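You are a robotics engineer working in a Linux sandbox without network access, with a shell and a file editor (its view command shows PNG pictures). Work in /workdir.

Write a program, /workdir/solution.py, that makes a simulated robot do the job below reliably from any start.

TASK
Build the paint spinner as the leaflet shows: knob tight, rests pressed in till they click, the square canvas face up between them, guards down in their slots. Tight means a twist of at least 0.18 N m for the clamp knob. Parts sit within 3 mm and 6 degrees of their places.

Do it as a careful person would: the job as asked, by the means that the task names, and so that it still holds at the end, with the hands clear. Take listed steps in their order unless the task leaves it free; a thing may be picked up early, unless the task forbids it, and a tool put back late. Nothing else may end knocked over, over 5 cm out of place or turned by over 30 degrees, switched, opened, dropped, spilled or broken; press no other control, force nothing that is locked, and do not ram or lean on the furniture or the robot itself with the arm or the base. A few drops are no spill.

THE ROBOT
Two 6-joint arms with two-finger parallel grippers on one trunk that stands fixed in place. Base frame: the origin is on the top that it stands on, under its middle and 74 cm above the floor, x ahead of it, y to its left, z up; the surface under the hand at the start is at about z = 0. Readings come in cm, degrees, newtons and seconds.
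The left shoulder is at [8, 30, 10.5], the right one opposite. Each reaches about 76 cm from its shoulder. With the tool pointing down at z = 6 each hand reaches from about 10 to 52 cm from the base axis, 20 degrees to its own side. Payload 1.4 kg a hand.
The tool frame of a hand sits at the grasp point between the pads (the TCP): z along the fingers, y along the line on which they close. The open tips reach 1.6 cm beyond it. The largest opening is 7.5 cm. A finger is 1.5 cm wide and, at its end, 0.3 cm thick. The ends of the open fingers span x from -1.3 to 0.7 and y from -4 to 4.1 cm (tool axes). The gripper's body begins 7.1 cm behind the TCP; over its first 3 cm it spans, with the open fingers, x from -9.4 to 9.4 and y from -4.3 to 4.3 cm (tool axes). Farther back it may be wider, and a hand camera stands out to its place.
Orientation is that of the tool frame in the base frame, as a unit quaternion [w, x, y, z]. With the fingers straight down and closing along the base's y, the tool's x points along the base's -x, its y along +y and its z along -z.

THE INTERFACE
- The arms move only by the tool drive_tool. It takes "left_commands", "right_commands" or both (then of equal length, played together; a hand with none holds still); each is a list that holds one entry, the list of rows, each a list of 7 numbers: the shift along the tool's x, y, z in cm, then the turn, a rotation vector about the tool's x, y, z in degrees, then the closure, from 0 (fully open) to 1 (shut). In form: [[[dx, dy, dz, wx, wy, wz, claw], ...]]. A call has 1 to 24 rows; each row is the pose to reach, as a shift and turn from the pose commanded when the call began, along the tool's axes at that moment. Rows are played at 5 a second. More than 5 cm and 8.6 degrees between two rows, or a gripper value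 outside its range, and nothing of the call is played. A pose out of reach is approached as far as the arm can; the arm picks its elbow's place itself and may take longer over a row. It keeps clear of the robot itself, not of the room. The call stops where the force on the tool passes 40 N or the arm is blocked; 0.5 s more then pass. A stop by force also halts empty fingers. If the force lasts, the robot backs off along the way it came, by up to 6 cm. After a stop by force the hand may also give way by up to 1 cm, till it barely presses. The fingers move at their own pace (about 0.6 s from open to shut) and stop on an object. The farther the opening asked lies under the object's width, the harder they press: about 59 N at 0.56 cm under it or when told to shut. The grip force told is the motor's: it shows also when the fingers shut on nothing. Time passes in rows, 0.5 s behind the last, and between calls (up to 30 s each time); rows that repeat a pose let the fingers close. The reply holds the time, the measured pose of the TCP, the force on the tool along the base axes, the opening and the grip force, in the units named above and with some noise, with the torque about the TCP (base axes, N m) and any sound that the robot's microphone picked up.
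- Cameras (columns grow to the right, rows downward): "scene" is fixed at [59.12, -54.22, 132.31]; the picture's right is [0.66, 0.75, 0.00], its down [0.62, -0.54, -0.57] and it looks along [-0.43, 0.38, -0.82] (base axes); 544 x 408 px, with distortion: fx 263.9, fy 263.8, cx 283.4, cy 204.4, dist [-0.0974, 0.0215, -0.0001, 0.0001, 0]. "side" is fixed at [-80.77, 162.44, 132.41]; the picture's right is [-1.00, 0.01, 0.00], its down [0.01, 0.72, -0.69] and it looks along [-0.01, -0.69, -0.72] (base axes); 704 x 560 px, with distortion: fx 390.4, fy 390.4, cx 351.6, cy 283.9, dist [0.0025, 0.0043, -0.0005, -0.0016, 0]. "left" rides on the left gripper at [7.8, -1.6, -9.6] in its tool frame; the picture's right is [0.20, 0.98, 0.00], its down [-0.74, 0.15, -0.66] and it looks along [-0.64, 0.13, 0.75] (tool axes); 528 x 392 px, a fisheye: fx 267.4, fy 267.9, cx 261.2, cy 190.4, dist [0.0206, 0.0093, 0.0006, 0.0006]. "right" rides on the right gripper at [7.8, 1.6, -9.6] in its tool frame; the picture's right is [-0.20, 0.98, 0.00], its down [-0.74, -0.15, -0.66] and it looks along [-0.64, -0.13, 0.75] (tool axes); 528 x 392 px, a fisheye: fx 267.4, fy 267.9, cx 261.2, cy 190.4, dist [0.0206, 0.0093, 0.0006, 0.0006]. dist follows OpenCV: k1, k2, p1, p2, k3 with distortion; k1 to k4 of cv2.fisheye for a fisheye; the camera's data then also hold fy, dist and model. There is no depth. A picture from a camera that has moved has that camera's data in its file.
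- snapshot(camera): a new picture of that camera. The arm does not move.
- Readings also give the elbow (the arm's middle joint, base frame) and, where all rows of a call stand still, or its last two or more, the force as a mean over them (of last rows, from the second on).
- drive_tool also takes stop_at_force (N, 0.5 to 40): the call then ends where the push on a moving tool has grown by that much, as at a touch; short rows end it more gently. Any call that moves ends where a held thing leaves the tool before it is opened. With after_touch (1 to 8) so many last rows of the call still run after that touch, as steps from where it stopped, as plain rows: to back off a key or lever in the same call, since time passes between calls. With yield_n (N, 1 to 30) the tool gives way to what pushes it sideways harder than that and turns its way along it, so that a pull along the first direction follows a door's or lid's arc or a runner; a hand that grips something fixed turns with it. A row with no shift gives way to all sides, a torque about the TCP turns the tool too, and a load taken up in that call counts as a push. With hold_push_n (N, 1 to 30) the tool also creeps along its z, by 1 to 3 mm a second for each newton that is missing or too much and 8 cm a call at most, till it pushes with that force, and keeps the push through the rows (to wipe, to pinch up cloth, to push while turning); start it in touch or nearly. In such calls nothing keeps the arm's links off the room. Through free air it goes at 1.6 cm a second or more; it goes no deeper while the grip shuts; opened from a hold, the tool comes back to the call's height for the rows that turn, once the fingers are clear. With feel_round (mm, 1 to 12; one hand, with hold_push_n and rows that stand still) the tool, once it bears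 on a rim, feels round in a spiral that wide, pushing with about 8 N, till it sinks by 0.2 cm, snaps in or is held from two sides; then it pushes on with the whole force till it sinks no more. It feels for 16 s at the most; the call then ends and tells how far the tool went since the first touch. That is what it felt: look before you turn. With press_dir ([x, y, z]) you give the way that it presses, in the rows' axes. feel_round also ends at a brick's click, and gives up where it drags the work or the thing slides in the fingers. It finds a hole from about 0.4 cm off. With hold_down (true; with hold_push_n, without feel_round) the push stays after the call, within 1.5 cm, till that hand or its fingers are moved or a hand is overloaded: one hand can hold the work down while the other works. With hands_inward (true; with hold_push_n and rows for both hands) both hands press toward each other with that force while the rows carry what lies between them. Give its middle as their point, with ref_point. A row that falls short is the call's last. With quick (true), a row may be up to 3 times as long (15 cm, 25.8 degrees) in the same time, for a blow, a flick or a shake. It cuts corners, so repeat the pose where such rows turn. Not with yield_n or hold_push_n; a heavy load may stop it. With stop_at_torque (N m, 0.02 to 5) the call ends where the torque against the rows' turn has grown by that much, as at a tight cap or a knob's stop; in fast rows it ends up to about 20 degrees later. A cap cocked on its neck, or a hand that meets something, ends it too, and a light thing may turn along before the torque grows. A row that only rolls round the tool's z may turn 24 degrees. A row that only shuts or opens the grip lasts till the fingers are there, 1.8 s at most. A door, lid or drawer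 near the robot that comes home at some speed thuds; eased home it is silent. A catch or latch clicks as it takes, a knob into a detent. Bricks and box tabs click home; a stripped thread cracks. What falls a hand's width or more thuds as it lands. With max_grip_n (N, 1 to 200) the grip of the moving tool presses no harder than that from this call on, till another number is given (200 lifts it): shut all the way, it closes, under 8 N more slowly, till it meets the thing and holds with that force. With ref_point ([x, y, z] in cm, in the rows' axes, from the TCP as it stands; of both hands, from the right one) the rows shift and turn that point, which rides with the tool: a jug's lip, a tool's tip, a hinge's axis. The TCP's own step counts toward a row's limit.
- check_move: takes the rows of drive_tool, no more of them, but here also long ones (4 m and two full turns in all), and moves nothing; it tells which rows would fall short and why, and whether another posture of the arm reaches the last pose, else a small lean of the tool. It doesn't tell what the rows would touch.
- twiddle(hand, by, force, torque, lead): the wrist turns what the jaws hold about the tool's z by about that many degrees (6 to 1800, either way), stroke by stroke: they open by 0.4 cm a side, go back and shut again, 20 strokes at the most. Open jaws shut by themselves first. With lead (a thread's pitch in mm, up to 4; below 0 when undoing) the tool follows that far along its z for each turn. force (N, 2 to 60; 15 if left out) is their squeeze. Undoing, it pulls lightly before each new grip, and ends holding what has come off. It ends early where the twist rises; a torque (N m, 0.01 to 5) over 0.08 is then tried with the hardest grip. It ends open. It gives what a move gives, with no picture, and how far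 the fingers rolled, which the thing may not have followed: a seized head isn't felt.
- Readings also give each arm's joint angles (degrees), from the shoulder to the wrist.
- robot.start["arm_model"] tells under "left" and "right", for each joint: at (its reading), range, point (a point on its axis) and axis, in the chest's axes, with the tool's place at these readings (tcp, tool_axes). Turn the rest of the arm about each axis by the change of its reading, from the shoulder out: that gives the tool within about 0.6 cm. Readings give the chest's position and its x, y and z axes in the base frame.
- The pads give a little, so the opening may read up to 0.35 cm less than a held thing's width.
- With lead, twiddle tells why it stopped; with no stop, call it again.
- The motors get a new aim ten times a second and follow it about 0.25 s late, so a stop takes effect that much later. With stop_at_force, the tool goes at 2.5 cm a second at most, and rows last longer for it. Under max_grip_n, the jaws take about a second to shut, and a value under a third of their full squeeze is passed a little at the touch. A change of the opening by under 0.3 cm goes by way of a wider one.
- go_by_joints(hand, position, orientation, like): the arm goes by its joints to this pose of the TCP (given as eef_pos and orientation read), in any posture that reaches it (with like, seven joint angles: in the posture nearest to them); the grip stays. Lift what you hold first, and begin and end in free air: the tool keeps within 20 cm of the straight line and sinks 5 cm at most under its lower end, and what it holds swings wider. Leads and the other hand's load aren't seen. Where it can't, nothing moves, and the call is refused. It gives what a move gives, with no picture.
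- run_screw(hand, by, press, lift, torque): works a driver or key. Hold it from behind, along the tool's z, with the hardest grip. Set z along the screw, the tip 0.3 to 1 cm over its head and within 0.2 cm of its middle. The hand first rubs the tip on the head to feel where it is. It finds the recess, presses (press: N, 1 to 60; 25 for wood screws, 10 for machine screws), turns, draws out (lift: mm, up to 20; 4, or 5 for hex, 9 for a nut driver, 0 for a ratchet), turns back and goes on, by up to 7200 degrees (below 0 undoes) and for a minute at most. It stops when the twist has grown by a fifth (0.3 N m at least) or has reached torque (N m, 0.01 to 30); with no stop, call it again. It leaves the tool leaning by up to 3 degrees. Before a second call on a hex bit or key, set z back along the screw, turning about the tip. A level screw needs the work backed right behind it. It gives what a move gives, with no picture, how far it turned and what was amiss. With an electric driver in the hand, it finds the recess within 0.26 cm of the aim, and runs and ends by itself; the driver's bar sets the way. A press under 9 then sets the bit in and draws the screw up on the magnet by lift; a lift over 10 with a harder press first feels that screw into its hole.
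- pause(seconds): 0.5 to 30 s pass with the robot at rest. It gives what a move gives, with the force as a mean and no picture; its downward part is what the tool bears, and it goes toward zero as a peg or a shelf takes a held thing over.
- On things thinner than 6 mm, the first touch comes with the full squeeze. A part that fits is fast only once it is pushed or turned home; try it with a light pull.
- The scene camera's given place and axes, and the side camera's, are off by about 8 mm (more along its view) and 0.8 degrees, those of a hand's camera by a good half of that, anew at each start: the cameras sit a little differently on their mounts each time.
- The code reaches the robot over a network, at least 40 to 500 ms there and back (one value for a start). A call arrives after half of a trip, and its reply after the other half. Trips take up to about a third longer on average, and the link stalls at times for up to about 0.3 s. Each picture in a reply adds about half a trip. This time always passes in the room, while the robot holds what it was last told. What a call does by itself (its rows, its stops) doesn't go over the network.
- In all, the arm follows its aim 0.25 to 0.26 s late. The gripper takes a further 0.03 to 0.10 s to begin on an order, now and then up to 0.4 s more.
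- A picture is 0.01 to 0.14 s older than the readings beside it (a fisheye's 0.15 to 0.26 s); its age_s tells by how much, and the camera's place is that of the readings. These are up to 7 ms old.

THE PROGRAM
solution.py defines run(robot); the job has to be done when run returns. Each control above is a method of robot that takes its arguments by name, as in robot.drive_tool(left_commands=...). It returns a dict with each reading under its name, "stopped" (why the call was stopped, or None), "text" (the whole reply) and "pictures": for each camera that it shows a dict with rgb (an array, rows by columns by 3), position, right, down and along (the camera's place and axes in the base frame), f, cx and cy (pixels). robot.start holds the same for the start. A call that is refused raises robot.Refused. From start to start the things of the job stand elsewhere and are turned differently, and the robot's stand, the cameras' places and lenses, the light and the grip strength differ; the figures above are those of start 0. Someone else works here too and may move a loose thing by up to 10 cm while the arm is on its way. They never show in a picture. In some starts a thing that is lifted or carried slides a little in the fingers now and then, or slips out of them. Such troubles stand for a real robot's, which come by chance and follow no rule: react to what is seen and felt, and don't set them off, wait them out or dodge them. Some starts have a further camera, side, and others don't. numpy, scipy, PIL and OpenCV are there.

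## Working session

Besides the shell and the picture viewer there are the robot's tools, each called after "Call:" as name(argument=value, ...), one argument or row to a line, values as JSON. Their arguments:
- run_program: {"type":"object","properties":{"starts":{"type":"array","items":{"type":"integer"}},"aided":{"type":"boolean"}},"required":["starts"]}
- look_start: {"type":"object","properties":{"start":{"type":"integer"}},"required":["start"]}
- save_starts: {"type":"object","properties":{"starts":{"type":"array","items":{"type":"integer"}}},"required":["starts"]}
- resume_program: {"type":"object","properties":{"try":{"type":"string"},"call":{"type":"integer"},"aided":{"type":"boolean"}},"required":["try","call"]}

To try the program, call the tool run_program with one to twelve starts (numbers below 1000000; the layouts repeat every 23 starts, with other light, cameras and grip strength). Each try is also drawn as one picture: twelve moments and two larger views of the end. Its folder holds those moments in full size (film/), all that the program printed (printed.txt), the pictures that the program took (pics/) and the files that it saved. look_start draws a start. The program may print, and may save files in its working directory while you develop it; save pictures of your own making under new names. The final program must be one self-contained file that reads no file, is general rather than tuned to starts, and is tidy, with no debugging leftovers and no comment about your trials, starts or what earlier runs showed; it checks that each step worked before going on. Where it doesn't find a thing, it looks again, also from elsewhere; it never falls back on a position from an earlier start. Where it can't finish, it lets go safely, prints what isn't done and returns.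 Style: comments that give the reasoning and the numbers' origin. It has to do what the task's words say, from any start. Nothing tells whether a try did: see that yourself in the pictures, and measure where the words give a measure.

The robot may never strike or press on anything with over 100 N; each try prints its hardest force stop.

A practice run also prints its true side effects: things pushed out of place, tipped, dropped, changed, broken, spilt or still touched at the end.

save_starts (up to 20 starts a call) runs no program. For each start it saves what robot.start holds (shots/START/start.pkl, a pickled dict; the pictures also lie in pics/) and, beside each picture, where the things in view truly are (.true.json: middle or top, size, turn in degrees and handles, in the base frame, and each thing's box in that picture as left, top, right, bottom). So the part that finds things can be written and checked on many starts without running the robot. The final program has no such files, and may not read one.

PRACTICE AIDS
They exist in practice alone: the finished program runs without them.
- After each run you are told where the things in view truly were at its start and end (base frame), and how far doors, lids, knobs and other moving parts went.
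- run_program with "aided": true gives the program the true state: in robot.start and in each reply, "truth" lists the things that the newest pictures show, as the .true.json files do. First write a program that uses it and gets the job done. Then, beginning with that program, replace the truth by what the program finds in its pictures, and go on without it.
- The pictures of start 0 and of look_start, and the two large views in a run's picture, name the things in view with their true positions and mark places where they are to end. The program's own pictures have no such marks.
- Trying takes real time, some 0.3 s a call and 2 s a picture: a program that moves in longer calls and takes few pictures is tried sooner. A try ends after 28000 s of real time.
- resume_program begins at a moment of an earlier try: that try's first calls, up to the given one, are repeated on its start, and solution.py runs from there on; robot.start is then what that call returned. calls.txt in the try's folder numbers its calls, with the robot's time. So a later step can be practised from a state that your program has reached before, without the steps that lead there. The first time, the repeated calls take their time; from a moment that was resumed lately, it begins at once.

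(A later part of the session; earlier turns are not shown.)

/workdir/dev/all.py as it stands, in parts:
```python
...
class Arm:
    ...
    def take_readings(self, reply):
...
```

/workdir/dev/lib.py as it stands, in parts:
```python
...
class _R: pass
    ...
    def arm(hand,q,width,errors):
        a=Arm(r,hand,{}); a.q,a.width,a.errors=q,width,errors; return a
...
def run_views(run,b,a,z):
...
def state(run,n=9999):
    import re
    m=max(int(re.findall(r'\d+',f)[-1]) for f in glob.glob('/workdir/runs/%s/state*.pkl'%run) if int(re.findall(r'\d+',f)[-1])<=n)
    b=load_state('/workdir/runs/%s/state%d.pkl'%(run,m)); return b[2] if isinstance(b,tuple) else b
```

Call:
resume_program(
  try="025_start95",
  call=454,
  aided=true,
)

```text
start 95: the program ran to its end; ended at 1164 s after 26 calls; force stops 0; side effects: spin arm high is still touched; spin rest is still touched; picture: runs/027_start95/film.png
truly, at the start (base frame, cm): spinner base middle [37.9, -5.6, 3.8], turned -90.0 degrees; ball bearing middle [17.3, 3.3, 1.2], turned -94.0 degrees; ball bearing middle [30.7, -42.1, 0.4], turned 88.0 degrees; brass spacer middle [12.3, 1.3, 0.7], turned 29.0 degrees; spinner hub middle [14.8, -34.3, 3.1], turned 111.0 degrees; black spinner arm middle [15.6, 4.6, 0.6], turned 91.0 degrees; orange spinner arm middle [23.3, 19.5, 0.6], turned -86.0 degrees; square canvas middle [46.8, -33.0, 4.2], turned -87.0 degrees; splash guard middle [45.2, 25.8, 7.5], turned -24.0 degrees; splash guard middle [43.6, 22.1, 7.5], turned -24.0 degrees; splash guard middle [42.0, 18.4, 7.5], turned -24.0 degrees; splash guard middle [40.4, 14.8, 7.5], turned -24.0 degrees; clamp knob middle [35.0, -36.3, 2.2], turned -24.0 degrees; canvas rest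 middle [24.1, -30.4, 2.2], turned 92.0 degrees; canvas rest middle [29.9, -30.2, 2.2], turned 92.0 degrees; canvas rest middle [24.3, -36.2, 2.2], turned 92.0 degrees
truly, at the end (base frame, cm): spinner base middle [37.9, -5.6, 3.8], turned -90.0 degrees; spinner hub middle [38.0, -5.5, 6.0], turned -75.0 degrees; black spinner arm middle [38.1, -5.5, 7.1], turned 6.0 degrees; orange spinner arm middle [38.1, -5.5, 7.1], turned -85.0 degrees; square canvas middle [46.8, -33.0, 4.2], turned -87.0 degrees; splash guard middle [45.2, 25.8, 7.5], turned -24.0 degrees; splash guard middle [43.6, 22.1, 7.5], turned -24.0 degrees; splash guard middle [42.0, 18.4, 7.5], turned -24.0 degrees; splash guard middle [40.4, 14.8, 7.5], turned -24.0 degrees; clamp knob middle [38.0, -5.5, 8.6], turned 0.0 degrees; canvas rest middle [24.1, -30.4, 2.2], turned 92.0 degrees; canvas rest middle [38.7, -12.4, 8.7], turned 153.0 degrees; canvas rest middle [24.3, -36.2, 2.2], turned 92.0 degrees; canvas rest middle [30.1, -36.0, 2.2], turned 92.0 degrees; guard stand middle [42.8, 20.3, 2.0], turned -114.0 degrees; spinner parts board middle [30.3, -29.8, 0.6], turned -88.0 degrees
[ 0.33 -0.41] (7.6, 2, 0, -86.0)
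[ 0.72 -0.54] (7.5, 5, 0, -86.0) [ 0. -6.  8.] 16.8  False [': [-0.11, -0.3, -0.02]']
[0.18 0.3 ] (7.6, 4, 0, -86.0) [-0.  0.  9.] 1.4  False []
[0.38 0.29] (7.6, 2, 0, -86.0) [ 4. -0.  8.] 16.9  False [' [-0.17, -0.18, -0.06]']
[-0.77 -0.33] (7.6, 4, 0, -86.0) [2. 0. 6.] 1.5  False []
[-0.37 -0.36] (7.5, 6, 0, -86.0) [-1. -8. 11.] 16.8  False [' [-0.07, -0.19, -0.03]']
[ 0.73 -0.44] (7.6, 4, 0, -86.0) [ 1. -1.  9.] 1.4  False []
[ 0.61 -0.63] (7.5, 6, 0, -86.0) [-2. -7. 10.] 16.9  False [': [-0.28, 0.23, -0.06]']
[ 0.19 -1.  ] (7.6, 4, 0, -86.0) [ 1. -1. 10.] 1.6  False []
[-0.24 -1.37] (7.6, 3, 0, -86.0) [-4. -4. 11.] 17.0  False [': [-0.47, 0.51, -0.04]']
[-0.15 -0.19] (7.6, 4, 0, -85.0) [ 0. -1. 12.] 1.5  False []
[-0.03 -0.  ] (6.8, 3, 0, -85.0) [-1. -1.  4.] 9.0 stopped in row 2 (right hand): it sank and bears again, or is held fro True ['h: [0.2, -0.01, -0.81]']
```

```bash
cd /workdir; cat dev/src/40_parts.py; ls dev/*.py | tr '\n' ' '; ls /tmp/*.pkl
```

```text
# --------------------------------------------------------------- the parts

def ramp(value, low, high):
    return np.clip((value - low) / (high - low), 0, 1)


# How much a colour is like a part's, from r = ln(red / green), b = ln(blue / green) and the
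# brightness. The limits lie between the part under glare and the wood of bench and board.
WOOD = np.array([0.14, -0.25])
TINTS = {
    "wood": lambda r, b, light: ramp(np.hypot(r - WOOD[0], 0.8 * (b - WOOD[1] + 0.03)), 0.14, 0.09),
    "red": lambda r, b, light: ramp(np.minimum(r + 2 * b, r - 2.5 * b), 0.02, 0.18),
    "orange": lambda r, b, light: ramp(np.minimum(r + 0.5 * b - 0.15, -b - 0.12), 0, 0.12),
    "yellow": lambda r, b, light: ramp(np.minimum(-b - r - 0.22, 4 * r), 0, 0.22),
    "blue": lambda r, b, light: ramp(np.minimum(b, 0.25 - r), 0.15, 0.28),
    "teal": lambda r, b, light: ramp(-r - 2 * np.abs(b + 0.05), 0.08, 0.25),
    "pale": lambda r, b, light: ramp(np.abs(b - r + 0.04), 0.22, 0.1) * ramp(light, 50, 90),
    "brown": lambda r, b, light: ramp(r, 0.19, 0.27) * ramp(np.abs(r + b + 0.1), 0.35, 0.25),
    "white": lambda r, b, light: ramp(b - r, -0.22, -0.08) * ramp(light, 110, 170),
    "black": lambda r, b, light: ramp(b - r, -0.28, -0.14) * ramp(b - r, 0.2, 0.08) * ramp(light, 160, 120),
    "dark": lambda r, b, light: ramp(light + 150 * (r - b).clip(0), 200, 80),
    "any": lambda r, b, light: np.ones_like(light)}


def ring(radius, z, x=0.0):
    angles = np.linspace(0, 2 * np.pi, 28, endpoint=False)
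    return np.c_[np.cos(angles), np.sin(angles), 0 * angles] * radius / np.cos(np.pi / 28) + [x, 0, z]


def lathe(*profile):
    return np.vstack([ring(radius, z) for radius, z in profile])


class Kind:
    """A kind of part. Its origin is the middle of its body's underside; `size` is that body's and
    `pins` are (radius, from, to) of what stands out along z. It is recognised by the outline of
    convex `pieces` of one tint, with `holes` as (rim, the way that it faces in z). It stands at
    one of the `levels`: mostly on the bench, or 1.2 cm higher on the board or on one of the arms."""

    def __init__(self, name, count, size, tint, pieces, holes=(), pins=(), turns=None, reversible=False,
                 levels=(0, 1.2)):
        self.name, self.count, self.size, self.tint = name, count, np.array(size), tint
        self.pieces, self.holes, self.pins = pieces, holes, pins
        self.turns, self.reversible, self.levels = turns, reversible, levels
        self.is_round = turns is None
        self.middle = self.size[2] / 2 * UP

    def outline(self, eye):
        """Points along the outline as seen from `eye` (all in the part's frame), the outline's
        direction there, with the part on its right, and whether it is that of a hole."""
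        along = unit(self.middle - eye)
        right = unit(np.cross(along, [0.01, 0.02, 1]))
        axes = np.array([right, np.cross(along, right), along])

        def flat(points):
            p = (points - eye) @ axes.T
            return (p[:, :2] / np.maximum(p[:, 2:], 0.5)).astype(np.float32)

        shapes = self.pieces + [rim for rim, way in self.holes if way * unit(eye - rim[0])[2] > 0.3]
        hulls = [shape[cv2.convexHull(flat(shape), returnPoints=False)[:, 0]] for shape in shapes]
        found = []
        for number, hull in enumerate(hulls):
            is_hole = number >= len(self.pieces)
            sides = np.roll(hull, -1, 0) - hull
            counts = np.maximum(np.ceil(norm(sides) / 0.5), 3 if len(hull) < 9 else 1).astype(int)
            side = np.repeat(np.arange(len(hull)), counts)
            share = (np.arange(len(side)) - (np.cumsum(counts) - counts)[side] + 0.5) / counts[side]
            points = hull[side] + share[:, None] * sides[side]
            keep = np.ones(len(points), bool)
            for other in [] if is_hole else hulls[:number] + hulls[number + 1:len(self.pieces)]:
                corners = flat(other)
                edges, offsets = unit(np.roll(corners, -1, 0) - corners), flat(points)[:, None] - corners
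                keep &= (edges[:, 0] * offsets[..., 1] - edges[:, 1] * offsets[..., 0]).min(1) < -0.002
            found.append(np.c_[points, unit(sides[side]) * (-1 if is_hole else 1), np.full(len(side), is_hole)][keep])
        found = np.vstack(found)
        return found[:, :3], found[:, 3:6], found[:, 6] > 0

    def balls(self):
        """The part as balls (x, y, z, radius), for keeping it clear while it is carried."""
        radius = np.clip(self.size.min() / 2, 0.2, 0.8)
        reach = self.size / 2 - radius
        centres = grid(*[np.linspace(-r, r, int(np.ceil(r / 1.3)) + 1) for r in reach])
        if self.is_round:
            centres[:, :2] = unit(centres[:, :2]) * reach[0]
        pins = [(0, 0, z, r) for r, low, high in self.pins for z in (low + r, high - r)]
        return np.array([(*(centre + self.middle), radius) for centre in centres] + pins)

    def resting(self, points, yaws, slants):
        """Poses of a round part that has its middle over points of the ground and its axis slanted toward the yaws."""
        hull = lathe(*[(radius, z) for radius, *ends in [(self.size[0] / 2, 0, self.size[2]), *self.pins] for z in ends])
        poses = turn(2, yaws) @ turn(1, slants) @ shift(-self.middle)
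        return shift(points - place(poses, hull)[..., 2:].min(-2) * UP) @ poses

    def turned_over(self, pose):
        return pose @ shift(2 * self.middle) @ turn(0, 180)


class Sheet(Kind):
    """A thin plate: besides its outline, both borders of each narrow face that looks at the camera count."""

    def outline(self, eye):
        half, found = self.size / 2, []
        for axis, way, side in itertools.product((0, 2), (-1, 1), (-1, 1)):
            if way * (eye - self.middle)[axis] > half[axis] + 1 or side * eye[1] > 0:
                # The corners are rounded, so the last 1.2 cm of each edge are left out.
                along = np.eye(3)[2 - axis]
                steps = np.arange(1.2 - half @ along, half @ along - 1.2, 0.4)
                points = self.middle + half * (way * np.eye(3)[axis] + [0, side, 0]) + np.outer(steps, along)
                found.append(np.c_[points, np.outer(np.sign(np.cross(along, points - eye) @ [0, side, 0]), along)])
        # Right before the camera, an edge may lie too many pixels off to be found.
        found = np.vstack(found)
        found = found[norm(found[:, :3] - eye) > 5]
        return found[:, :3], found[:, 3:], np.zeros(len(found), bool)


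# Heights of the parts' undersides in the finished spinner, the stud's top and pitch, and the parts'
# sizes, all as measured in close pictures from the hands.
HUB_Z, ARM_Z, KNOB_Z, CANVAS_Z = 2.85, 6.45, 7.65, 9.25
STUD_TOP, PITCH = 9.05, 0.125
HOLE_AT = 7.08
END_HOLES = [(ring(0.32, 1.2, x), 1) for x in (-HOLE_AT, HOLE_AT)]
ARM_ENDS = [grid([1.35 * s, 8.4 * s], [-1.3, 1.3], [0, 1.2]) for s in (-1, 1)]
BEARING = Kind("bearing", 2, (2.6, 2.6, 0.8), "red", [ring(1.08, 0.8)], [(ring(0.762, 0.8), 1)], reversible=True)
SPACER = Kind("spacer", 1, (1.75, 1.75, 1.4), "yellow", [lathe((0.87, 0), (0.87, 1.4))],
              [(ring(0.545, 1.4), 1)], reversible=True)
HUB = Kind("hub", 1, (4, 4, 3.6), "pale", [ring(2, 3.6), lathe((0.4, 3.6), (0.4, 6.1))], pins=[(0.4, 3.6, 6.2)])
# Its sides mirror the bench, so it is told by its top. From close by, its whole outline counts.
HUB_BODY = Kind("hub", 1, HUB.size, "any", [lathe((2, 0), (2, 3.6)), HUB.pieces[1]])
BLACK_ARM = Kind("black arm", 1, (16.8, 2.6, 1.2), "black", ARM_ENDS + [grid([-1.35, 1.35], [-1.3, 1.3], [0, 0.6])],
                 END_HOLES + [(ring(0.44, 0.6), 1)], turns=2)
ORANGE_ARM = Kind("orange arm", 1, (16.8, 2.6, 1.2), "orange",
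                  ARM_ENDS + [grid([-1.35, 1.35], [-1.3, 1.3], [0.6, 1.2])], END_HOLES + [(ring(0.44, 1.2), 1)], turns=2)
KNOB = Kind("knob", 1, (3.15, 3.15, 1.9), "blue", [lathe((1.57, 0), (1.57, 1.68), (1.33, 1.9))], [(ring(0.45, 0), -1)])
REST = Kind("rest", 4, (2.8, 2.8, 1.6), "yellow", [lathe((1.4, 0), (1.4, 1.6)), lathe((0.5, 1.6), (0.5, 2.1), (0.27, 2.8))],
            pins=[(0.3, -0.9, 0), (0.5, 1.6, 2.8)])
CANVAS = Kind("canvas", 1, (12.7, 12.7, 1.8), "teal", [grid([-6.35, 6.35], [-6.35, 6.35], [0, 1.8])], turns=4,
              levels=[3.3])
GUARD = Kind("guard", 4, (21.6, 0.4, 13), "white", [grid([-10.3, 10.3], [-0.2, 0.2], [13])], turns=2, levels=[1])
# In the stand a guard is told by its bright top edge. Once it is free, its whole outline counts.
GUARD_FACE = Sheet("guard", 4, GUARD.size, "any", [grid([-10.8, 10.8], [-0.2, 0.2], [0, 13])], turns=2)
BOARD = Kind("board", 1, (17.5, 17.5, 1.2), "brown", [grid([-8.73, 8.73], [-8.73, 8.73], [0, 1.2])], turns=4, levels=[0])
POSTS = Kind("posts", 1, (2 * BASE_HALF, 2 * BASE_HALF, 2 * POST_TOP), "dark",
             [grid(*[[POST_INNER, BASE_HALF]] * 2, [TRAY_Z, POST_TOP]) * [*corner, 1] for corner in grid([-1, 1], [-1, 1])], turns=4)
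KINDS = [GUARD, CANVAS, BOARD, ORANGE_ARM, BLACK_ARM, HUB, REST, KNOB, BEARING, SPACER]


def close_up(kind):
    return {GUARD: GUARD_FACE, HUB: HUB_BODY}.get(kind, kind)


def trace(kind, pose, view, reach, screens=()):
    """Looks for the part's edges within `reach` pixels of where `pose` puts them. Returns the
    outline's points, their normals in the picture, how far out the edges lie, how well each one
    fits, and the share of the outline that shows."""
    eye = place(inverse(pose), view.eye)
    face = kind.turned_over(np.eye(4)) if kind.reversible and eye[2] < kind.middle[2] else np.eye(4)
    points, directions, is_hole = kind.outline(place(face, eye))
    points, directions = place(face, points), directions @ face[:3, :3].T
    keep = view.shows(place(pose, points))
    for solid in screens:
        keep &= ~solid.hides(view.eye, place(pose, points))
    if keep.sum() < 8:
        return None
    points, directions, is_hole = points[keep], directions[keep], is_hole[keep, None]
    at = view.pixels(place(pose, points))
    tangents = unit(view.pixels(place(pose, points + 0.01 * directions)) - at)
    normals = np.c_[tangents[:, 1], -tangents[:, 0]]
    # Profiles across the outline in quarter pixels; a side's colour is taken 1.5 px off the edge.
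    steps = np.arange(-int(4 * reach) - 6, int(4 * reach) + 7) / 4
    colours = sample(view.smooth, at[:, None] + steps[:, None] * normals[:, None]).astype(np.float32) / 64
    like, light = view.likeness(kind.tint, colours), colours.mean(2) + 20
    if kind is BEARING:
        # Its red seal lies between steel rings that may be dark or glaring, so only redness counts.
        colours = colours @ np.array([[1], [-1.7], [0.7]], np.float32) * 2
    slope = (4 * norm(ndimage.gaussian_filter1d(colours, 2.5, axis=1, order=1, mode="nearest"))
             / light.mean(1, keepdims=True))[:, 6:-6]
    drop = np.clip(like[:, :-12] - like[:, 12:], 0, 1)
    darker = ramp(light[:, :-12] / light[:, 12:], 1.03, 1.3)
    expected = np.maximum(drop, np.where(is_hole, darker * (kind is not BEARING), 0.4 * like[:, :-12]))
    steps, rows = steps[6:-6], np.arange(len(points))
    best = (np.sqrt(slope) * (0.2 + expected) * (1 - 0.5 * (steps / reach) ** 2)).argmax(1)
    # The tint tells which edge it is, and the steepest slope nearby where exactly that lies.
    best = np.where(np.abs(steps - steps[best, None]) <= 1, slope, 0).argmax(1)
    merit = ramp(slope[rows, best], 0.01, 0.06) * (0.15 + 0.85 * ramp(expected[rows, best], 0, 0.6))
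    return points, normals, steps[best], merit, keep.mean()


def fit_part(kind, pose, views, spread, reaches=(5, 3, 2), screens=()):
    """Moves a part's outline onto its edges in one or more pictures. `spread` says how far it may be
    from `pose`: cm along and degrees about its own axes. Returns the pose, and from 0 to 1 how well
    it fits. Of several cameras each may be off by its `doubt`, and blur may swell an outline."""
    start, slips = pose, np.zeros((len(views), 4))
    prior = np.r_[spread, np.ravel([[view.doubt if len(views) > 1 else 1e-3] * 3 + [0.3] for view in views])]
    about = shift(kind.middle)
    for reach in (*reaches, 0):
        moved = np.r_[untwist(inverse(start @ about) @ pose @ about), slips.ravel()]
        information, gradient = np.diag(prior ** -2), moved / prior ** 2
        score, weight = 0.0, 1e-6
        for i, view in enumerate(views):
            seen = shift(slips[i, :3]) @ pose
            traced = trace(kind, seen, view, reach or 2.5, screens)
            if traced is None:
                continue
            points, normals, offsets, merit, shown = traced
            score += shown * np.mean(merit / (1 + (offsets / 1.2) ** 4))
            weight += shown
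            moves = view.pixels(place(seen, points + 0.01 * np.eye(4, 3)[:, None]))
            pulls = ((moves[:3] - moves[3]) * normals).sum(2).T / 0.01
            jac = np.zeros((len(points), len(prior)))
            jac[:, :6] = np.c_[pulls, np.radians(np.cross(points - kind.middle, pulls))]
            jac[:, 6 + 4 * i:10 + 4 * i] = np.c_[pulls @ pose[:3, :3].T, np.ones(len(points))]
            misses, noise = offsets - slips[i, 3], 0.3 * max(reach, 1)
            trust = merit / (noise ** 2 + 0.36 * misses ** 2)
            information += jac.T @ (jac * trust[:, None])
            gradient -= jac.T @ (misses * trust)
        if reach:
            step = -np.linalg.solve(information, gradient)
            pose = pose @ about @ twist(step[:6]) @ inverse(about)
            slips += step[6:].reshape(-1, 4)
    return pose, score / weight - 0.015 * np.sum((moved / prior)[6:] ** 2) / (4 * len(views) + 1)


def around(pose, reach):
    """A pose, and eight more `reach` cm around it."""
    return shift(grid([0, -reach, reach], [0, -reach, reach], [0])) @ pose


def along(pose, step):
    """A pose, and others that lie up to 3.6 cm along its x axis."""
    return pose @ shift(np.outer(sorted(np.arange(-3.6, 3.7, step), key=abs), [1, 0, 0]))


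def best_of(kind, starts, views, spread, screens, enough=1.0):
    """The fit from the first of some poses or, unless that scores `enough`, a clearly better one from another."""
    fits = []
    for start in starts:
        fits.append(fit_part(kind, start, views, spread, (8, 5, 3, 2), screens))
        if fits[0][1] > enough:
            break
    return max(fits, key=lambda fit: fit[1] - 0.05 * min(norm((fit[0] - starts[0])[:3, 3]), 0.8))


PLAN_SCALE = 3


def plan_of(views, tint, xs, ys, z, screens=()):
    """How much the ground at height z has a tint, as the mean of the pictures that show it."""
    points = grid(xs, ys, [z])
    total, weights = np.zeros(len(points)), np.full(len(points), 5.0)
    for view in views:
        near = np.flatnonzero(norm(points - view.eye) < min(60, 2.2 * (view.eye[2] - z)))
        near = near[view.shows(points[near])]
        for solid in screens:
            near = near[~solid.hides(view.eye, points[near])]
        columns, rows = np.round(view.pixels(points[near])).astype(int).T
        weight = np.minimum(view.focal[0] / norm(points[near] - view.eye), 12) ** 2
        total[near] += weight * view.likeness(tint, view.smooth[rows, columns] / np.float32(64))
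        weights[near] += weight
    return (total / weights).reshape(len(xs), -1).astype(np.float32), weights.reshape(len(xs), -1) > 6


def likely_places(kind, views, low, high, count, screens=(), taken=()):
    """Upright poses outside the solids `taken` at which the pictures show a patch of the part's tint
    and size, best first."""
    xs, ys = (np.arange(a, b, 1 / PLAN_SCALE) for a, b in zip(low, high))
    half = np.abs(kind.pieces[0][:, :2]).max(0)
    span = np.arange(-int((norm(half) + 1.3) * PLAN_SCALE), int((norm(half) + 1.3) * PLAN_SCALE) + 1) / PLAN_SCALE
    options, responses = [], []
    for level in kind.levels:
        plan = plan_of(views, kind.tint, xs, ys, level + kind.pieces[0][:, 2].mean(), screens)[0]
        for yaw in [0] if kind.is_round else np.arange(0, 360 / kind.turns, 2 if kind is GUARD else 4):
            body = Solid(turn(2, yaw), [*half, 9], kind.is_round)
            gap = body.distance(grid(span, span, [0])).reshape(len(span), -1)
            inside, around = gap < 0.05, (gap > 0.5) & (gap < 1.3)
            stencil = inside / inside.sum() - around / around.sum()
            responses.append(cv2.filter2D(plan, -1, stencil, borderType=cv2.BORDER_REPLICATE))
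            options.append((level, yaw))
    best, which = np.max(responses, 0), np.argmax(responses, 0)
    for solid in taken:
        best[solid.distance(grid(xs, ys, [solid.pose[2, 3]])).reshape(best.shape) < 0.4] = 0
    poses = []
    while len(poses) < count and best.max() > 0.03:
        i, j = np.unravel_index(best.argmax(), best.shape)
        level, yaw = options[which[i, j]]
        poses.append(upright([xs[i], ys[j], level], yaw))
        best[Solid(poses[-1], [*half, 9]).distance(grid(xs, ys, [0])).reshape(best.shape) < 1.2] = 0
    return poses

dev/all.py dev/build.py dev/collect.py dev/e1.py dev/ed.py dev/fake.py dev/grab.py dev/harness.py dev/jq.py dev/lg.py dev/lib.py dev/moves.py dev/pic.py dev/refusals.py dev/replay.py dev/rp.py dev/sol_025.py dev/st.py dev/t1.py dev/t10.py dev/t11.py dev/t12.py dev/t13.py dev/t2.py dev/t20.py dev/t21.py dev/t3.py dev/t30.py dev/t31.py dev/t32.py dev/t33.py dev/t34.py dev/t35.py dev/t36.py dev/t37.py dev/t38.py dev/t4.py dev/t5.py dev/t6.py dev/t7.py dev/t8.py dev/t9.py dev/tr.py /tmp/S.pkl
/tmp/s113.pkl
/tmp/v39.pkl
```

```bash
cd /workdir && cat dev/lib.py dev/harness.py dev/t31.py dev/t32.py 2>/dev/null | cut -c1-260
```

```text
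import glob,pickle,sys,time
exec(compile(''.join(open(f).read() for f in sorted(glob.glob('/workdir/dev/src/*.py'))),'/workdir/dev/all.py','exec'))
open('/workdir/dev/all.py','w').write(''.join(open(f).read() for f in sorted(glob.glob('/workdir/dev/src/*.py'))))
np.set_printoptions(precision=2,suppress=True,linewidth=170)
def note(*a): print(*a)
class _R: pass
def load_views(path):
    D=pickle.load(open(path+'/views.pkl','rb')); st=pickle.load(open('/workdir/shots/3/start.pkl','rb')); r=_R(); r.start=st
    arms={h:Arm(r,h,{}) for h in SIDE}; V=[]
    for d in D['views']:
        a=arms[d['hand']]; a.errors=d['errors']; a.width=d['width']
        v=View(dict(st['pictures'][d['hand']],rgb=cv2.imdecode(d['rgb'],1)),a,d['q']); v.tag=d['tag']; V.append(v)
    for a in arms.values(): a.colour_cast=measure_colour_cast([v for v in V if v.arm is a][:8],D['base'])
    D['V']=V; del D['views']; return D
def mosaic(ims,n,path='/workdir/dev/a.png'):
    h=max(i.shape[0] for i in ims); w=max(i.shape[1] for i in ims); R=(len(ims)+n-1)//n
    M=np.zeros((R*h,n*w,3),np.uint8)
    for k,i in enumerate(ims): M[k//n*h:k//n*h+i.shape[0],k%n*w:k%n*w+i.shape[1]]=i if i.ndim==3 else i[...,None]
    cv2.imwrite(path,M[...,::-1])
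def crop(v,p,half,size,img=None):
    c=v.pixels(np.array(p,float)) if len(p)==3 else np.array(p,float); s=size/(2*half)
    M=np.array([[s,0,size/2-s*c[0]],[0,s,size/2-s*c[1]]]); return cv2.warpAffine(v.rgb if img is None else img,M,(size,size),flags=cv2.INTER_CUBIC),M
def rect(v,p,half,size):
    "upright perspective crop centred on p; half in cm"
    d=unit(p-v.eye); r=unit(np.cross(d,UP)); dn=np.cross(d,r); a=np.linspace(-half,half,size)
    P=p+a[None,:,None]*r+a[:,None,None]*dn; px=v.pixels(P).astype(np.float32)
    def to(X):
        X=np.asarray(X,float)-v.eye; X=X*(norm(p-v.eye)/(X@d))[...,None]; return np.stack([X@r,X@dn],-1)/half*(size-1)/2+(size-1)/2
    return cv2.remap(v.rgb,px[...,0],px[...,1],cv2.INTER_CUBIC),to
SURVEYS=['runs/007_start0','runs/007_start3']+sorted(glob.glob('runs/008_*'))
TN={'bearing':'ball bearing','spacer':'brass spacer','hub':'spinner hub','black arm':'black spinner arm','orange arm':'orange spinner arm','knob':'clamp knob','rest':'canvas rest','canvas':'square canvas','guard':'splash guard'}
def true_pose(D,k,t): return D['W']@upright(t['centre'],t['yaw'])@shift(-k.middle-UP*{'hub':1.3,'rest':.15}.get(k.name,0))
def draw(k,P,v,half=None,size=200,reach=2.5):
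    im,to=rect(v,place(P,k.pieces[0].mean(0)*[0,0,1]),half or k.size.max()*.55+1.2,size); tr=trace(k,P,v,reach)
    if tr:
        for p,m in zip(to(place(P,tr[0])),tr[3]): cv2.circle(im,tuple((p*8).round().astype(int)),5,(int(255*(1-m)),int(255*m),255*int(m<.5)),-1,cv2.LINE_AA,3)
    return im
def wire(im,to,S,col=(0,255,0)):
    if S.is_round: E=[(a,b) for z in (-1,1) for R in [ring(S.half[0],z*S.half[2])] for a,b in zip(R,np.roll(R,1,0))]
    else:
        C=grid([-1,1],[-1,1],[-1,1]); E=[(a*S.half,b*S.half) for a in C for b in C if (b-a).sum()==2 and np.abs(b-a).sum()==2]
    for a,b in E:
        p=to(place(S.pose,np.linspace(a,b,8))); cv2.polylines(im,[np.clip(p*8,-1e5,1e5).round().astype(np.int32)],False,col,1,cv2.LINE_AA,3)
def bench_of(D):
    r=_R(); r.start=pickle.load(open('/workdir/shots/3/start.pkl','rb')); b=Bench(r); b.base=D['base']
    for a in b.arms:
        o=[v.arm for v in D['V'] if v.arm.hand==a.hand][0]; a.errors=o.errors; a.colour_cast=o.colour_cast
    b.add_base(); return b
def against_truth(b,W,truth):
    out=[]
    for t in b.things:
        k=t.kind; d=[(place(t.pose,k.middle+UP*{'hub':1.3,'rest':.15}.get(k.name,0))-place(W,np.array(u['centre'])),u['tilt']) for u in truth.get(TN.get(k.name,'spinner parts board'),[])]
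        d=min(d,key=lambda x:norm(x[0])) if d else (np.ones(3)*9,0)
        if k is not BOARD and (5>norm(d[0])>.65 or norm(d[0])>7 or abs(d[0][2])>.3 or abs(d[1]-tilt(t.pose))>4 or not t.is_sure): out.append('%s %.2f %s tilt %d/%d'%(k.name,t.score,d[0].round(1),tilt(t.pose),d[1]))
    return '; '.join(out+['NO '+k.name for k in KINDS if sum(t.kind is k for t in b.things)<k.count])
def why(b,arm,tools,opening,ignore=()):
    import collections
    q=arm.joints_for(tools.reshape(-1,4,4)); ok=room_in_joints(q)>2; C=collections.Counter(joints=int((~ok).sum())); best=(-99,)
    for i in np.flatnonzero(ok):
        c,r=arm.balls(q[i],opening,NO_LOAD); tot=float(arm.clearance(q[i],opening,NO_LOAD,('clutter','other arm',*ignore)))
        g={n:(s.distance(c)-r) for n,s in b.solids.items() if not n.startswith(('clutter',*ignore))}; n=min(g,key=lambda n:g[n].min())
        key='ok' if tot>.05 else 'wrist' if tot==-99 else 'own' if tot<g[n].min()-1e-6 else n[:8]+':%.1f'%r[g[n].argmin()]
        C[key]+=1
        if tot>best[0]: best=(round(tot,2),key,n,int(i),q[i].round())
    return C.most_common(7),best
def closeups(kinds=None,pat='*'):
    r=_R(); r.start=pickle.load(open('/workdir/shots/3/start.pkl','rb'))
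    for f in sorted(glob.glob('/workdir/dev/data/%s.pkl'%pat)):
        for c in pickle.load(open(f,'rb')):
            if kinds and c['kind'] not in kinds: continue
            c['run']=f[18:-4]; c['k']=k=[k for k in KINDS if k.name==c['kind']][0]; c['V']=[]
            for d in c['views']:
                a=Arm(r,d['hand'],{}); a.errors,a.colour_cast,a.width,a.q=d['errors'],d['cast'],d['width'],d['q']
                v=View(dict(d['pic'],rgb=cv2.imdecode(d['pic']['rgb'],1)),a,d['q']); v.pose,v.doubt=d['pose'],d['doubt']; c['V'].append(v)
            c['true']=true_pose(c,k,c['t']) if c['t'] else None
            yield c
def fits(pat,who=None,kind=None):
    r=_R(); r.start=pickle.load(open('/workdir/shots/3/start.pkl','rb'))
    def arm(hand,q,width,errors):
        a=Arm(r,hand,{}); a.q,a.width,a.errors=q,width,errors; return a
    for f in sorted(glob.glob('/workdir/dev/fits/%s.pkl'%pat)):
        for c in pickle.load(open(f,'rb')):
            if who and c['who'] not in who or kind and c['kind'] not in kind: continue
            V=[]
            for d in c['views']:
                a=arm(d['hand'],d['q'],d['width'],d['errors']); a.colour_cast=d['cast']
                v=View(dict(rgb=cv2.imdecode(d['png'],1),f=d['focal'][0],fy=d['focal'][1],cx=d['centre'][0],cy=d['centre'][1],dist=d['lens'][3::-1]),a,d['q']); v.pose,v.doubt=d['pose'],d['doubt']; V.append(v)
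            c['views']=V; c['screens']=[Solid(*s) if len(s)==3 else arm(*s) for s in c['screens']]; c['kind']=k=globals()[c['kind']]; c['true']=None
            if c['tbase']:
                W=c['base']@inverse(upright([*c['tbase']['centre'][:2],0],c['tbase']['yaw']+90)); c['centre']=k.middle+UP*{'hub':1.3,'rest':.15}.get(k.name,0)
                T=[(place(W,np.array(t['centre'])),t['tilt']) for t in c['truth'] if t['name']==TN[k.name]]
                if T: c['true'],c['tilt']=min(T,key=lambda t:norm(t[0]-place(c['pose'],c['centre'])))
            yield c
def load_state(path,n=3):
    class U(pickle.Unpickler):
        def persistent_load(s,k): return None if k=='REC' else globals()[k]
    _,truth,b,more=U(open(path,'rb')).load(); b.truth=truth; return b
def rel(*a): return ''
tell=sense=rel
def run_views(run,b,a,z):
    "views of a run's log (calls a..z) rebuilt with the arms of state b; no replay"
    L=pickle.load(open('/workdir/runs/%s/log.pkl'%run,'rb')); V={}; w={}
    for i,(n,k,r) in enumerate(L[:z+1]):
        for h in SIDE: w[h]=r.get(h+'_grip_width',w.get(h))
        if n=='snapshot' and i>=a:
            arm=b.left if k['camera']=='left' else b.right; p=r['pictures'][arm.hand]; p=dict(p,rgb=cv2.imdecode(p['rgb'],1)); keep=arm.width; arm.width=w[arm.hand]
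            V[i]=v=arm.view_of(p,joints_of(arm.hand,pose_of_picture(p)@inverse(arm.read_mount))); v.n=i; v.truth=r.get('truth'); arm.width=keep
    return V
def state(run,n=9999):
    import re
    m=max(int(re.findall(r'\d+',f)[-1]) for f in glob.glob('/workdir/runs/%s/state*.pkl'%run) if int(re.findall(r'\d+',f)[-1])<=n)
    b=load_state('/workdir/runs/%s/state%d.pkl'%(run,m)); return b[2] if isinstance(b,tuple) else b

# ======================= development harness (not in the final program)
import pickle as _pk, time as _tm, traceback as _tb
np.set_printoptions(precision=2, suppress=True, linewidth=170)
class Rec:
    def __init__(s, robot):
        s._r = robot; s.start = robot.start; s.Refused = robot.Refused; s.log = []; s.truth = {}; s.time = 0; s.n = s.n0 = 0; s.last_truth = []; s.real = {}; s.limit = 1e9
        s._note('start', {}, robot.start)
    def _note(s, n, k, r):
        s.time = r.get('time', s.time)
        if r.get('truth'):
            s.last_truth = r['truth']
            for t in r['truth']:
                L = s.truth.setdefault(t['name'], [])
                L[:] = [u for u in L if norm(np.subtract(u['centre'], t['centre'])) > 1.5] + [t]
        c = dict(r); c['pictures'] = {h: dict(p, rgb=cv2.imencode('.png', p['rgb'])[1]) for h, p in r.get('pictures', {}).items()}
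        s.log.append((n, k, c))
    def __getattr__(s, n):
        def f(**k):
            t = _tm.time(); s.n += 1
            if s.time > s.limit: s.n -= 1; raise TimeoutError('dev time limit')
            try: r = getattr(s._r, n)(**k)
            except s._r.Refused as e:
                s.log.append((n, k, {'refused': str(e)})); raise
            s.real[n] = s.real.get(n, 0) + _tm.time() - t
            s._note(n, k, r)
            if r.get('stopped'): note('stopped:', r['stopped'][:150])
            for l in r.get('text', '').split('\n'):
                if n != 'snapshot' and not l.startswith(('time', 'left_', 'right_', 'chest', 'head', 'stopped', 'left joints', 'right joints', 'hardest', 'stops so')): note('text:', l[:300])
            return r
        return f
REC = None
def note(*a): print('[%d %.0fs]' % (REC.n, REC.time) if REC else '', *[round(float(x), 2) if isinstance(x, (float, np.floating)) else x for x in a], file=_NOTES, flush=True)
import sys as _sys
_NOTES = _sys.stdout
class _P(_pk.Pickler):
    def persistent_id(s, o):
        if isinstance(o, Rec): return 'REC'
        if isinstance(o, Kind): return [k for k, v in globals().items() if v is o][0]
        if isinstance(o, type) and globals().get(o.__name__) is o: return o.__name__
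class _U(_pk.Unpickler):
    def persistent_load(s, n): return globals()[n]
def checkpoint(label, b, *more):
    note('CHECKPOINT', label)
    if hasattr(type(REC._r), 'is_replay'): return
    keep = b.views, b.sightings; b.views, b.sightings = [], {a: [] for a in b.arms}
    _P(open('state%d.pkl' % REC.n, 'wb')).dump((REC.n, REC.truth, b, more)); b.views, b.sightings = keep
def restore(path):
    REC.n, REC.truth, b, more = _U(open('/workdir/runs/%s/state%d.pkl' % path, 'rb')).load(); REC.n0 = REC.n
    return (b, *more)
TN={'bearing':'ball bearing','spacer':'brass spacer','hub':'spinner hub','black arm':'black spinner arm','orange arm':'orange spinner arm','knob':'clamp knob','rest':'canvas rest','canvas':'square canvas','guard':'splash guard'}
def tell(*kinds):
    if 'spinner base' not in REC.truth: return ''
    tb=REC.truth['spinner base'][-1]; B=inverse(upright([*tb['centre'][:2],0],tb['yaw']+90)); out=''
    for kind in kinds:
      for t in REC.last_truth:
        p=place(B,np.array(t['centre']))
        if t['name']==TN[kind.name] and norm(p[:2])<15: out+=' | %s %.1f,%.1f z%s y%d t%d'%(kind.name[:3],*p[:2],t['foot_top_z'][0],wrap(t['yaw']-tb['yaw']-90),t['tilt'])
    return out
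def rel(b,P): return '(%.2f %.2f %.2f t%.1f y%.1f)'%(*untwist(inverse(b.base)@P)[:3],tilt(P),heading((inverse(b.base)@P)[:3,0]))
def sense(arm): return 'F%d,%d,%d M%.2f w%.2f'%(*arm.force.round(0),arm.reply[arm.hand+'_wrist_torque'][2],arm.width)
_run = run
def run(robot):
    global REC, _NOTES
    live = not hasattr(type(robot), 'is_replay')
    if live: _NOTES = open('notes.txt', 'w')
    REC = Rec(robot); t = _tm.time(); c = _tm.process_time()
    try: _run(REC)
    except Exception:
        if not live: raise
        print(_tb.format_exc().splitlines()[-1][-100:]); note(_tb.format_exc())
    note('real', round(_tm.time() - t), 'cpu', round(_tm.process_time() - c), {k: round(v) for k, v in REC.real.items()})
    if live: _pk.dump(REC.log, open('log.pkl', 'wb'))
_LAY=[[38.9, -19.0, -84.0], [34.5, -14.0, -90.0], [35.8, -28.0, -88.0], [37.9, -5.6, -90.0], [39.9, -9.5, -92.0], [38.4, 0.1, -90.0], [39.5, -3.9, -92.0], [39.6, -20.1, -87.0], [40.1, -9.7, -92.0], [39.0, 1.2, -93.0], [39.5, 1.0, -90.0], [38.5, -27.7, -91.0], 
def layout():
    t=[t for t in REC.start["truth"] if t["name"]=="spinner base"][0]; return int(norm(np.array(_LAY)-(t["centre"][:2]+[t["yaw"]])).argmin())
from lib import *
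ims=[]
for run,n,calls in (('025_start94',585,(591,602,615)),('025_start107',430,(440,445,450,455,460))):
    b=state(run,n); V=run_views(run,b,n,max(calls))
    for i,v in V.items():
        T=v.truth; tb=[t for t in T if t['name']=='spinner base']
        to=[t for t in T if 'orange' in t['name']]
        if not tb or not to: continue
        W=b.base@inverse(upright([*tb[0]['centre'][:2],0],tb[0]['yaw']+90))
        P=W@upright([*to[0]['centre'][:2],6.45],to[0]['yaw'])
        P,s=fit_part(ORANGE_ARM,P,[v],[.4,.4,.4,1,1,3],(8,5,3,2,1.5))
        for e in (1,-1):
            h=place(P,[e*7.0,0,1.2])
            if norm(h-v.eye)<19 and v.shows(h) and s>.5:
                a=np.linspace(-1.7,1.7,240); X=place(P,np.stack([e*(7+a[None,:])+0*a[:,None],a[:,None]+0*a[None,:],np.full((240,240),1.2)],-1).reshape(-1,3))
                im=sample(v.rgb,v.pixels(X).reshape(240,240,2))
                for x,c in ((6.96,(0,255,0)),(7.08,(0,0,255))):
                    cv2.circle(im,(int((x-7+1.7)/3.4*239),120),2,c,-1)
                for x in (8.4,): cv2.line(im,(int((x-7+1.7)/3.4*239),0),(int((x-7+1.7)/3.4*239),30),(0,255,0))
                ims.append(im); print(run,i,round(s,2),norm(h-v.eye).round(1))
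mosaic(ims[:8],4)
from lib import *
for run in ['025_start96','025_start94','025_start95','025_start99','025_start102','025_start104','025_start107','025_start92','025_start103']:
    L=pickle.load(open('/workdir/runs/%s/log.pkl'%run,'rb'))
    n0=[int(l[1:].split()[0]) for l in open('/workdir/runs/%s/notes.txt'%run) if ' block ' in l][0]
    n1=[int(l[1:].split()[0]) for l in open('/workdir/runs/%s/notes.txt'%run) if ' twist ' in l or ' turned ' in l][-1]
    b=state(run,n0)
    for i in ([n0+2,421,424,427,430,433,n1] if '96' in run else [n0+2,n1]):
        r=L[i][2]
        out=[]
        for a in b.arms:
            a.take_readings(r); T=inverse(b.base)@a.tool(); p=place(T,1.5*UP)
            if norm(p[:2])>3:
                T=turn(2,-heading(p))@T
                print(run,i,a.hand,'r %.1f az %.0f z %.2f'%(norm(p[:2]),heading(p),p[2]),'z',T[:3,2],'x',T[:3,0],a.force,a.q.round())
```

```bash
cd /workdir/dev && cat t37.py t36.py | cut -c1-330; cat t30.py | cut -c1-250; cat build.py ed.py x/full.py
```

```text
from lib import *
run=sys.argv[1]; L=pickle.load(open('/workdir/runs/%s/log.pkl'%run,'rb')); b=state(run,200); arm=b.right; h='right'; pq=None
for a,z in eval(sys.argv[2]):
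  pq=None
  for i in range(a,z):
    n,k,r=L[i]
    if n!='drive_tool' or h+'_commands' not in k: continue
    arm.take_readings(r); rows=k[h+'_commands'][0]
    if pq is not None: print(i,len(rows),joints_of(h,chain(h,pq)[-1]@twist(np.array(rows[-1][:6])))-pq,arm.q-pq,r['right_eef_pos'])
    pq=arm.q
from lib import *
for run in sys.argv[1:]:
    L=pickle.load(open('/workdir/runs/%s/log.pkl'%run,'rb')); b=state(run,200)
    for arm in b.arms:
        h=arm.hand; D=[]; last=None; pq=None
        for i,(n,k,r) in enumerate(L):
            if n!='drive_tool' or h+'_commands' not in k or 'refused' in r: continue
            arm.take_readings(r); rows=k[h+'_commands'][0]
            if pq is not None:
                dc=joints_of(h,chain(h,pq)[-1]@twist(np.array(rows[-1][:6])))-pq; dq=arm.q-pq
                if len(rows)==5 and len(k)==1 and last is not None and np.abs(dc).max()<3.5: D.append((dc,dq,last[0],last[1]))
                last=(dc,dq) if len(rows)==5 and len(k)==1 else None
            pq=arm.q
        if len(D)<8: continue
        D=np.array(D); out=''
        for j in range(5):
            dc,dq,lc,lq=D[:,:,j].T; rev=(dc*lc<0)&(np.abs(dc)>.2)&(lq*np.sign(lc)>.12); same=(dc*lc>0)&(np.abs(dc)>.1)&(lq*np.sign(lc)>.12)
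            f=((dc-dq)*np.sign(dc))[rev]/2; s=((dc-dq)*np.sign(dc))[same]
            out+=' | J%d n%d f%.2f+-%.2f same n%d %.2f+-%.2f'%(j+1,rev.sum(),np.median(f) if len(f) else 0,f.std() if len(f) else 0,same.sum(),np.median(s) if len(s) else 0,s.std() if len(s) else 0) if j>2 or len(f)>2 else ''
        print(run,h[0],out)
import pickle,glob,numpy as np,sys
np.set_printoptions(precision=2,suppress=True,linewidth=170)
for f in sorted(sum([glob.glob('/workdir/runs/%s_*/log.pkl'%r) for r in sys.argv[1:]],[])):
    L=pickle.load(open(f,'rb')); prev=None
    for i,(n,k,r) in enumerate(L):
        if 'feel_round' in k and prev is not None:
            T=prev['truth']; h='left' if 'left_commands' in k else 'right'
            tip=np.array(prev[h+'_eef_pos'])
            R=[t for t in T if t['name']=='canvas rest' and np.linalg.norm(np.array(t['centre'])-tip)<4 and t['centre'][2]>7]
            A=[t for t in T if 'spinner arm' in t['name']]
            if R and A:
                def off(T):
                    R=[t for t in T if t['name']=='canvas rest' and np.linalg.norm(np.array(t['centre'])-tip)<4]; A=[t for t in T if 'spinner arm' in t['name']]
                    if not R: return np.zeros(2),0,0
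                    H=[(np.array(a['centre'][:2])+s*7.08*np.array([np.cos(np.radians(a['yaw'])),np.sin(np.radians(a['yaw']))]),s*np.array([np.cos(np.radians(a['yaw'])),np.sin(np.radians(a['yaw']))]),a) for a in A for s in (1,-1)]
                    p,u,a=min(H,key=lambda x:np.linalg.norm(x[0]-R[0]['centre'][:2])); d=R[0]['centre'][:2]-p
                    return np.array([d@u,d@[-u[1],u[0]]]),R[0]['tilt'],a['tilt']
                o=off(T); o2=off(r['truth'])
                nxt=' '.join(x[2].get('text','') for x in L[i:i+5])
                print(f.split('/')[-2],i,h,o[0],'tilt',o[1],o[2],'->',o2[0],'dt %.1f'%(r['time']-prev['time']),'SNAP' if 'snap' in nxt else '-',(r['stopped'] or '')[-45:],[l[-22:] for l in r['text'].split('\n') if 'first touch' in l])
        if r.get('truth') and 'left_eef_pos' in r: prev=r
import glob,sys
src=''.join(open(f).read() for f in sorted(glob.glob('/workdir/dev/src/*.py')))
for f in sys.argv[1:]: src+='\n'+open(f).read()
src+=open('/workdir/dev/harness.py').read()
compile(src,'solution.py','exec'); open('/workdir/solution.py','w').write(src)
import glob
def edit(n,*pairs):
    p=glob.glob('/workdir/dev/src/%s*.py'%n)[0] if isinstance(n,int) else n; s=open(p).read()
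    for a,b in zip(pairs[::2],pairs[1::2]):
        if isinstance(a,tuple):
            assert s.count(a[0])==1,(s.count(a[0]),a[0]); i=s.index(a[0]); j=s.index(a[1],i+1) if a[1] else len(s); s=s[:i]+b+s[j:]
        else:
            assert s.count(a)==1,(s.count(a),a); s=s.replace(a,b)
    open(p,'w').write(s)
def run(robot):
    b = Builder(robot); b.survey(); checkpoint('survey', b)
    for name, plan, fin in b.steps():
        REC.limit = min(REC.time + 420, 2200)
        b.install(plan, fin); checkpoint('done ' + name, b)
    for arm in sorted(b.arms, key=lambda arm: -arm.tool()[2, 3]): arm.park()
```

```bash
cd /workdir/dev && sed -i 's/^HOLE_AT = 7.08/HOLE_AT = 6.96/' src/40_parts.py && cat > t40.py <<'EOF'
from lib import *
import re
C=[]
for d in sorted(glob.glob('/workdir/runs/025_*')):
    run=d.split('/')[-1]; N=[int(l[1:].split()[0]) for l in open(d+'/notes.txt') if ' held rest' in l]
    if not N: continue
    b=state(run,N[0]); V=run_views(run,b,N[0],N[-1]); L=pickle.load(open(d+'/log.pkl','rb'))
    for n in N:
        v=V[n]; s=state(run,n); r=[x[2] for x in L[:n] if 'left_eef_pos' in x[2]][-1]
        for a in s.arms: a.take_readings(r)
        v.arm=s.left if v.arm.hand=='left' else s.right; v.truth=r['truth']
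        C.append((run,n,v,s))
class P(pickle.Pickler):
    def persistent_id(s,o):
        if isinstance(o,Kind): return [k for k,v in globals().items() if v is o][0]
        if isinstance(o,type) and globals().get(o.__name__) is o: return o.__name__
for c in C:
    for a in c[3].arms: a.reply={}
P(open('/tmp/rests.pkl','wb')).dump((0,None,_R(),0) and C); print(len(C))
EOF
time python3 t40.py; ls -la /tmp/rests.pkl; sed -n 1,110p src/30_view.py
```

```text
-rw-r--r-- 1 agent agent 0 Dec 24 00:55 /tmp/rests.pkl
# ---------------------------------------------------------------- pictures

def pose_of_picture(picture):
    pose = shift(picture["position"])
    axes = np.array([picture["right"], picture["down"], picture["along"]]).T
    pose[:3, :3] = Rotation.from_matrix(axes).as_matrix()
    return pose


def sample(image, pixels):
    """Image values at a rows-by-columns array of fractional pixels."""
    p = pixels.astype(np.float32)
    return cv2.remap(image, p[..., 0], p[..., 1], cv2.INTER_LINEAR, borderMode=cv2.BORDER_CONSTANT)


class View:
    """A fisheye picture from a hand, and the true pose of the camera that took it."""

    def __init__(self, picture, arm, q):
        self.rgb, self.arm, self.q, self.width = picture["rgb"], arm, q, arm.width
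        self.focal = np.array([picture["f"], picture["fy"]])
        self.centre = np.array([picture["cx"], picture["cy"]])
        self.lens = np.r_[np.array(picture["dist"])[::-1], 1]
        self.smooth = cv2.GaussianBlur(self.rgb.astype(np.uint16) * 64, (0, 0), 0.6)
        self.update_pose()

    def update_pose(self):
        self.pose = self.arm.tool(self.q) @ self.arm.mount()
        self.clear = self.clear_of_hand(self.width)
        # How far (cm) the camera may be from that pose: what the calibration leaves.
        self.doubt = 0.15

    @property
    def eye(self):
        return self.pose[:3, 3]

    def pixels(self, points, pose=None):
        p = place(inverse(self.pose if pose is None else pose), points)
        r = np.hypot(p[..., 0], p[..., 1]) + 1e-9
        angle = np.arctan2(r, p[..., 2])
        return p[..., :2] * (angle * np.polyval(self.lens, angle ** 2) / r)[..., None] * self.focal + self.centre

    def rays(self, pixels):
        m = (np.asarray(pixels, float) - self.centre) / self.focal
        angle = bent = norm(m) + 1e-9
        for _ in range(5):
            angle = bent / np.polyval(self.lens, angle ** 2)
        local = np.concatenate([m * (np.sin(angle) / bent)[..., None], np.cos(angle)[..., None]], -1)
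        return local @ self.pose[:3, :3].T

    def at_height(self, pixels, z):
        rays = self.rays(pixels)
        return self.eye + rays * ((z - self.eye[2]) / np.minimum(rays[..., 2], -0.02))[..., None]

    def clear_of_hand(self, opening):
        """1 where the picture shows neither its black corners nor the hand itself."""
        clear = np.zeros(self.rgb.shape[:2], np.uint8)
        cv2.circle(clear, tuple(int(c) for c in self.centre), int(1.1 * self.focal[0]), 1, -1)
        mount, y = self.arm.mount(), opening / 2
        # Cross-sections of a finger: z, x of its back edge, thickness.
        cuts = [(1.6, -0.75, 0.33), (-1.25, -3.1, 0.8), (-5.2, -6.5, 2.6), (-7.3, -7, 2.6)]
        shapes = [np.array([(x, s * (y + t), z) for z, back, thick in pair
                            for x, t in ((0.58, 0), (0.58, thick), (back, 0), (back, 0.3))])
                  for s in (-1, 1) for pair in zip(cuts, cuts[1:])]
        shapes.append(grid([0.6, -3], np.linspace(-5, 5, 9), [-6.3, -12]))
        for corners in shapes:
            hull = cv2.convexHull(np.round(self.pixels(corners, mount)).astype(np.int32))
            cv2.fillConvexPoly(clear, hull, 0)
        return cv2.erode(clear, np.ones((5, 5), np.uint8), borderValue=0)

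    def shows(self, points, pose=None):
        p = np.round(np.nan_to_num(self.pixels(points, pose))).astype(int)
        rows, columns = self.clear.shape
        return self.clear[np.clip(p[..., 1], 0, rows - 1), np.clip(p[..., 0], 0, columns - 1)] > 0

    def likeness(self, tint, colours):
        logs = np.log(colours + 8)
        r, b = (logs[..., k] - logs[..., 1] - cast for k, cast in zip((0, 2), self.arm.colour_cast))
        return TINTS[tint](r, b, colours[..., 1])

    def plan(self, image, frame, half, scale):
        """`image` laid out on the x-y plane of `frame`, `scale` px to the cm, rows along x."""
        axis = np.arange(-half, half, 1 / scale)
        coarse = np.linspace(axis[0], axis[-1], 41)
        pixels = self.pixels(place(frame, grid(coarse, coarse, [0]))).reshape(41, 41, 2).astype(np.float32)
        index = grid(*[np.linspace(0, 40, len(axis))] * 2).T.reshape(2, len(axis), -1)
        pixels = np.stack([ndimage.map_coordinates(pixels[..., k], index, order=1) for k in (0, 1)], -1)
        return sample(image, pixels), sample(self.clear, pixels) > 0


# ------------------------------------------------------------- calibration

# The straight edges of the right hand's fingers that its camera sees in outline, triangulated
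# from pictures at several openings: two ends (tool frame, fingers shut), which finger, and on
# which side (in y) the air is. The left hand is the mirror image.
FINGER_EDGES = [
    ((0.57, -0.38, 1.00), (0.60, -0.75, -1.25), -1, -1), ((0.60, -0.75, -1.25), (0.57, -2.34, -4.97), -1, -1),
    ((0.57, -2.34, -4.97), (0.40, -2.51, -7.15), -1, -1), ((0.51, 0.40, 1.06), (0.54, 0.79, -1.21), 1, 1),
    ((0.54, 0.79, -1.21), (0.55, 2.58, -5.50), 1, 1), ((0.55, 2.58, -5.50), (0.49, 2.58, -6.45), 1, 1),
    ((0.51, -0.06, 1.60), (-0.71, 0.02, 1.34), -1, 1), ((-0.71, 0.02, 1.34), (-5.34, -0.25, -3.86), -1, 1),
    ((0.51, 0.06, 1.60), (-0.71, -0.02, 1.34), 1, -1), ((-0.71, -0.02, 1.34), (-5.34, 0.25, -3.86), 1, -1)]

# The spinner base in its own frame (origin on the bench under the pin), measured from pictures.
TRAY_Z, SEAT_Z, PIN_TOP = 1.3, 2.5, 5.5
BASE_HALF, POST_INNER, POST_TOP, SLOT_AT = 12.79, 10.14, 7.45, 11.8
# The paint marks printed on its tray, as the leaflet also shows them: x, y and area.
MARKS = np.array([
    (10.87, -3.58, 0.59), (8.62, 1.97, 1.09), (8.74, -1.47, 0.10), (8.13, -4.33, 0.10), (5.69, 7.01, 1.16),
    (6.40, -5.43, 0.42), (6.51, -2.91, 0.12), (4.54, 0.23, 0.42), (3.85, -1.03, 0.13), (3.02, 5.37, 0.11),
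    (3.01, -5.80, 0.12), (2.74, -10.31, 0.41), (0.15, 6.36, 1.05), (-0.84, -5.93, 2.39), (-2.79, 4.98, 0.25),Traceback (most recent call last):
  File "/workdir/dev/t40.py", line 19, in <module>
    P(open('/tmp/rests.pkl','wb')).dump((0,None,_R(),0) and C); print(len(C))
                                                ^^
NameError: name '_R' is not defined

real	0m5.465s
user	0m4.590s
sys	0m1.124s
```

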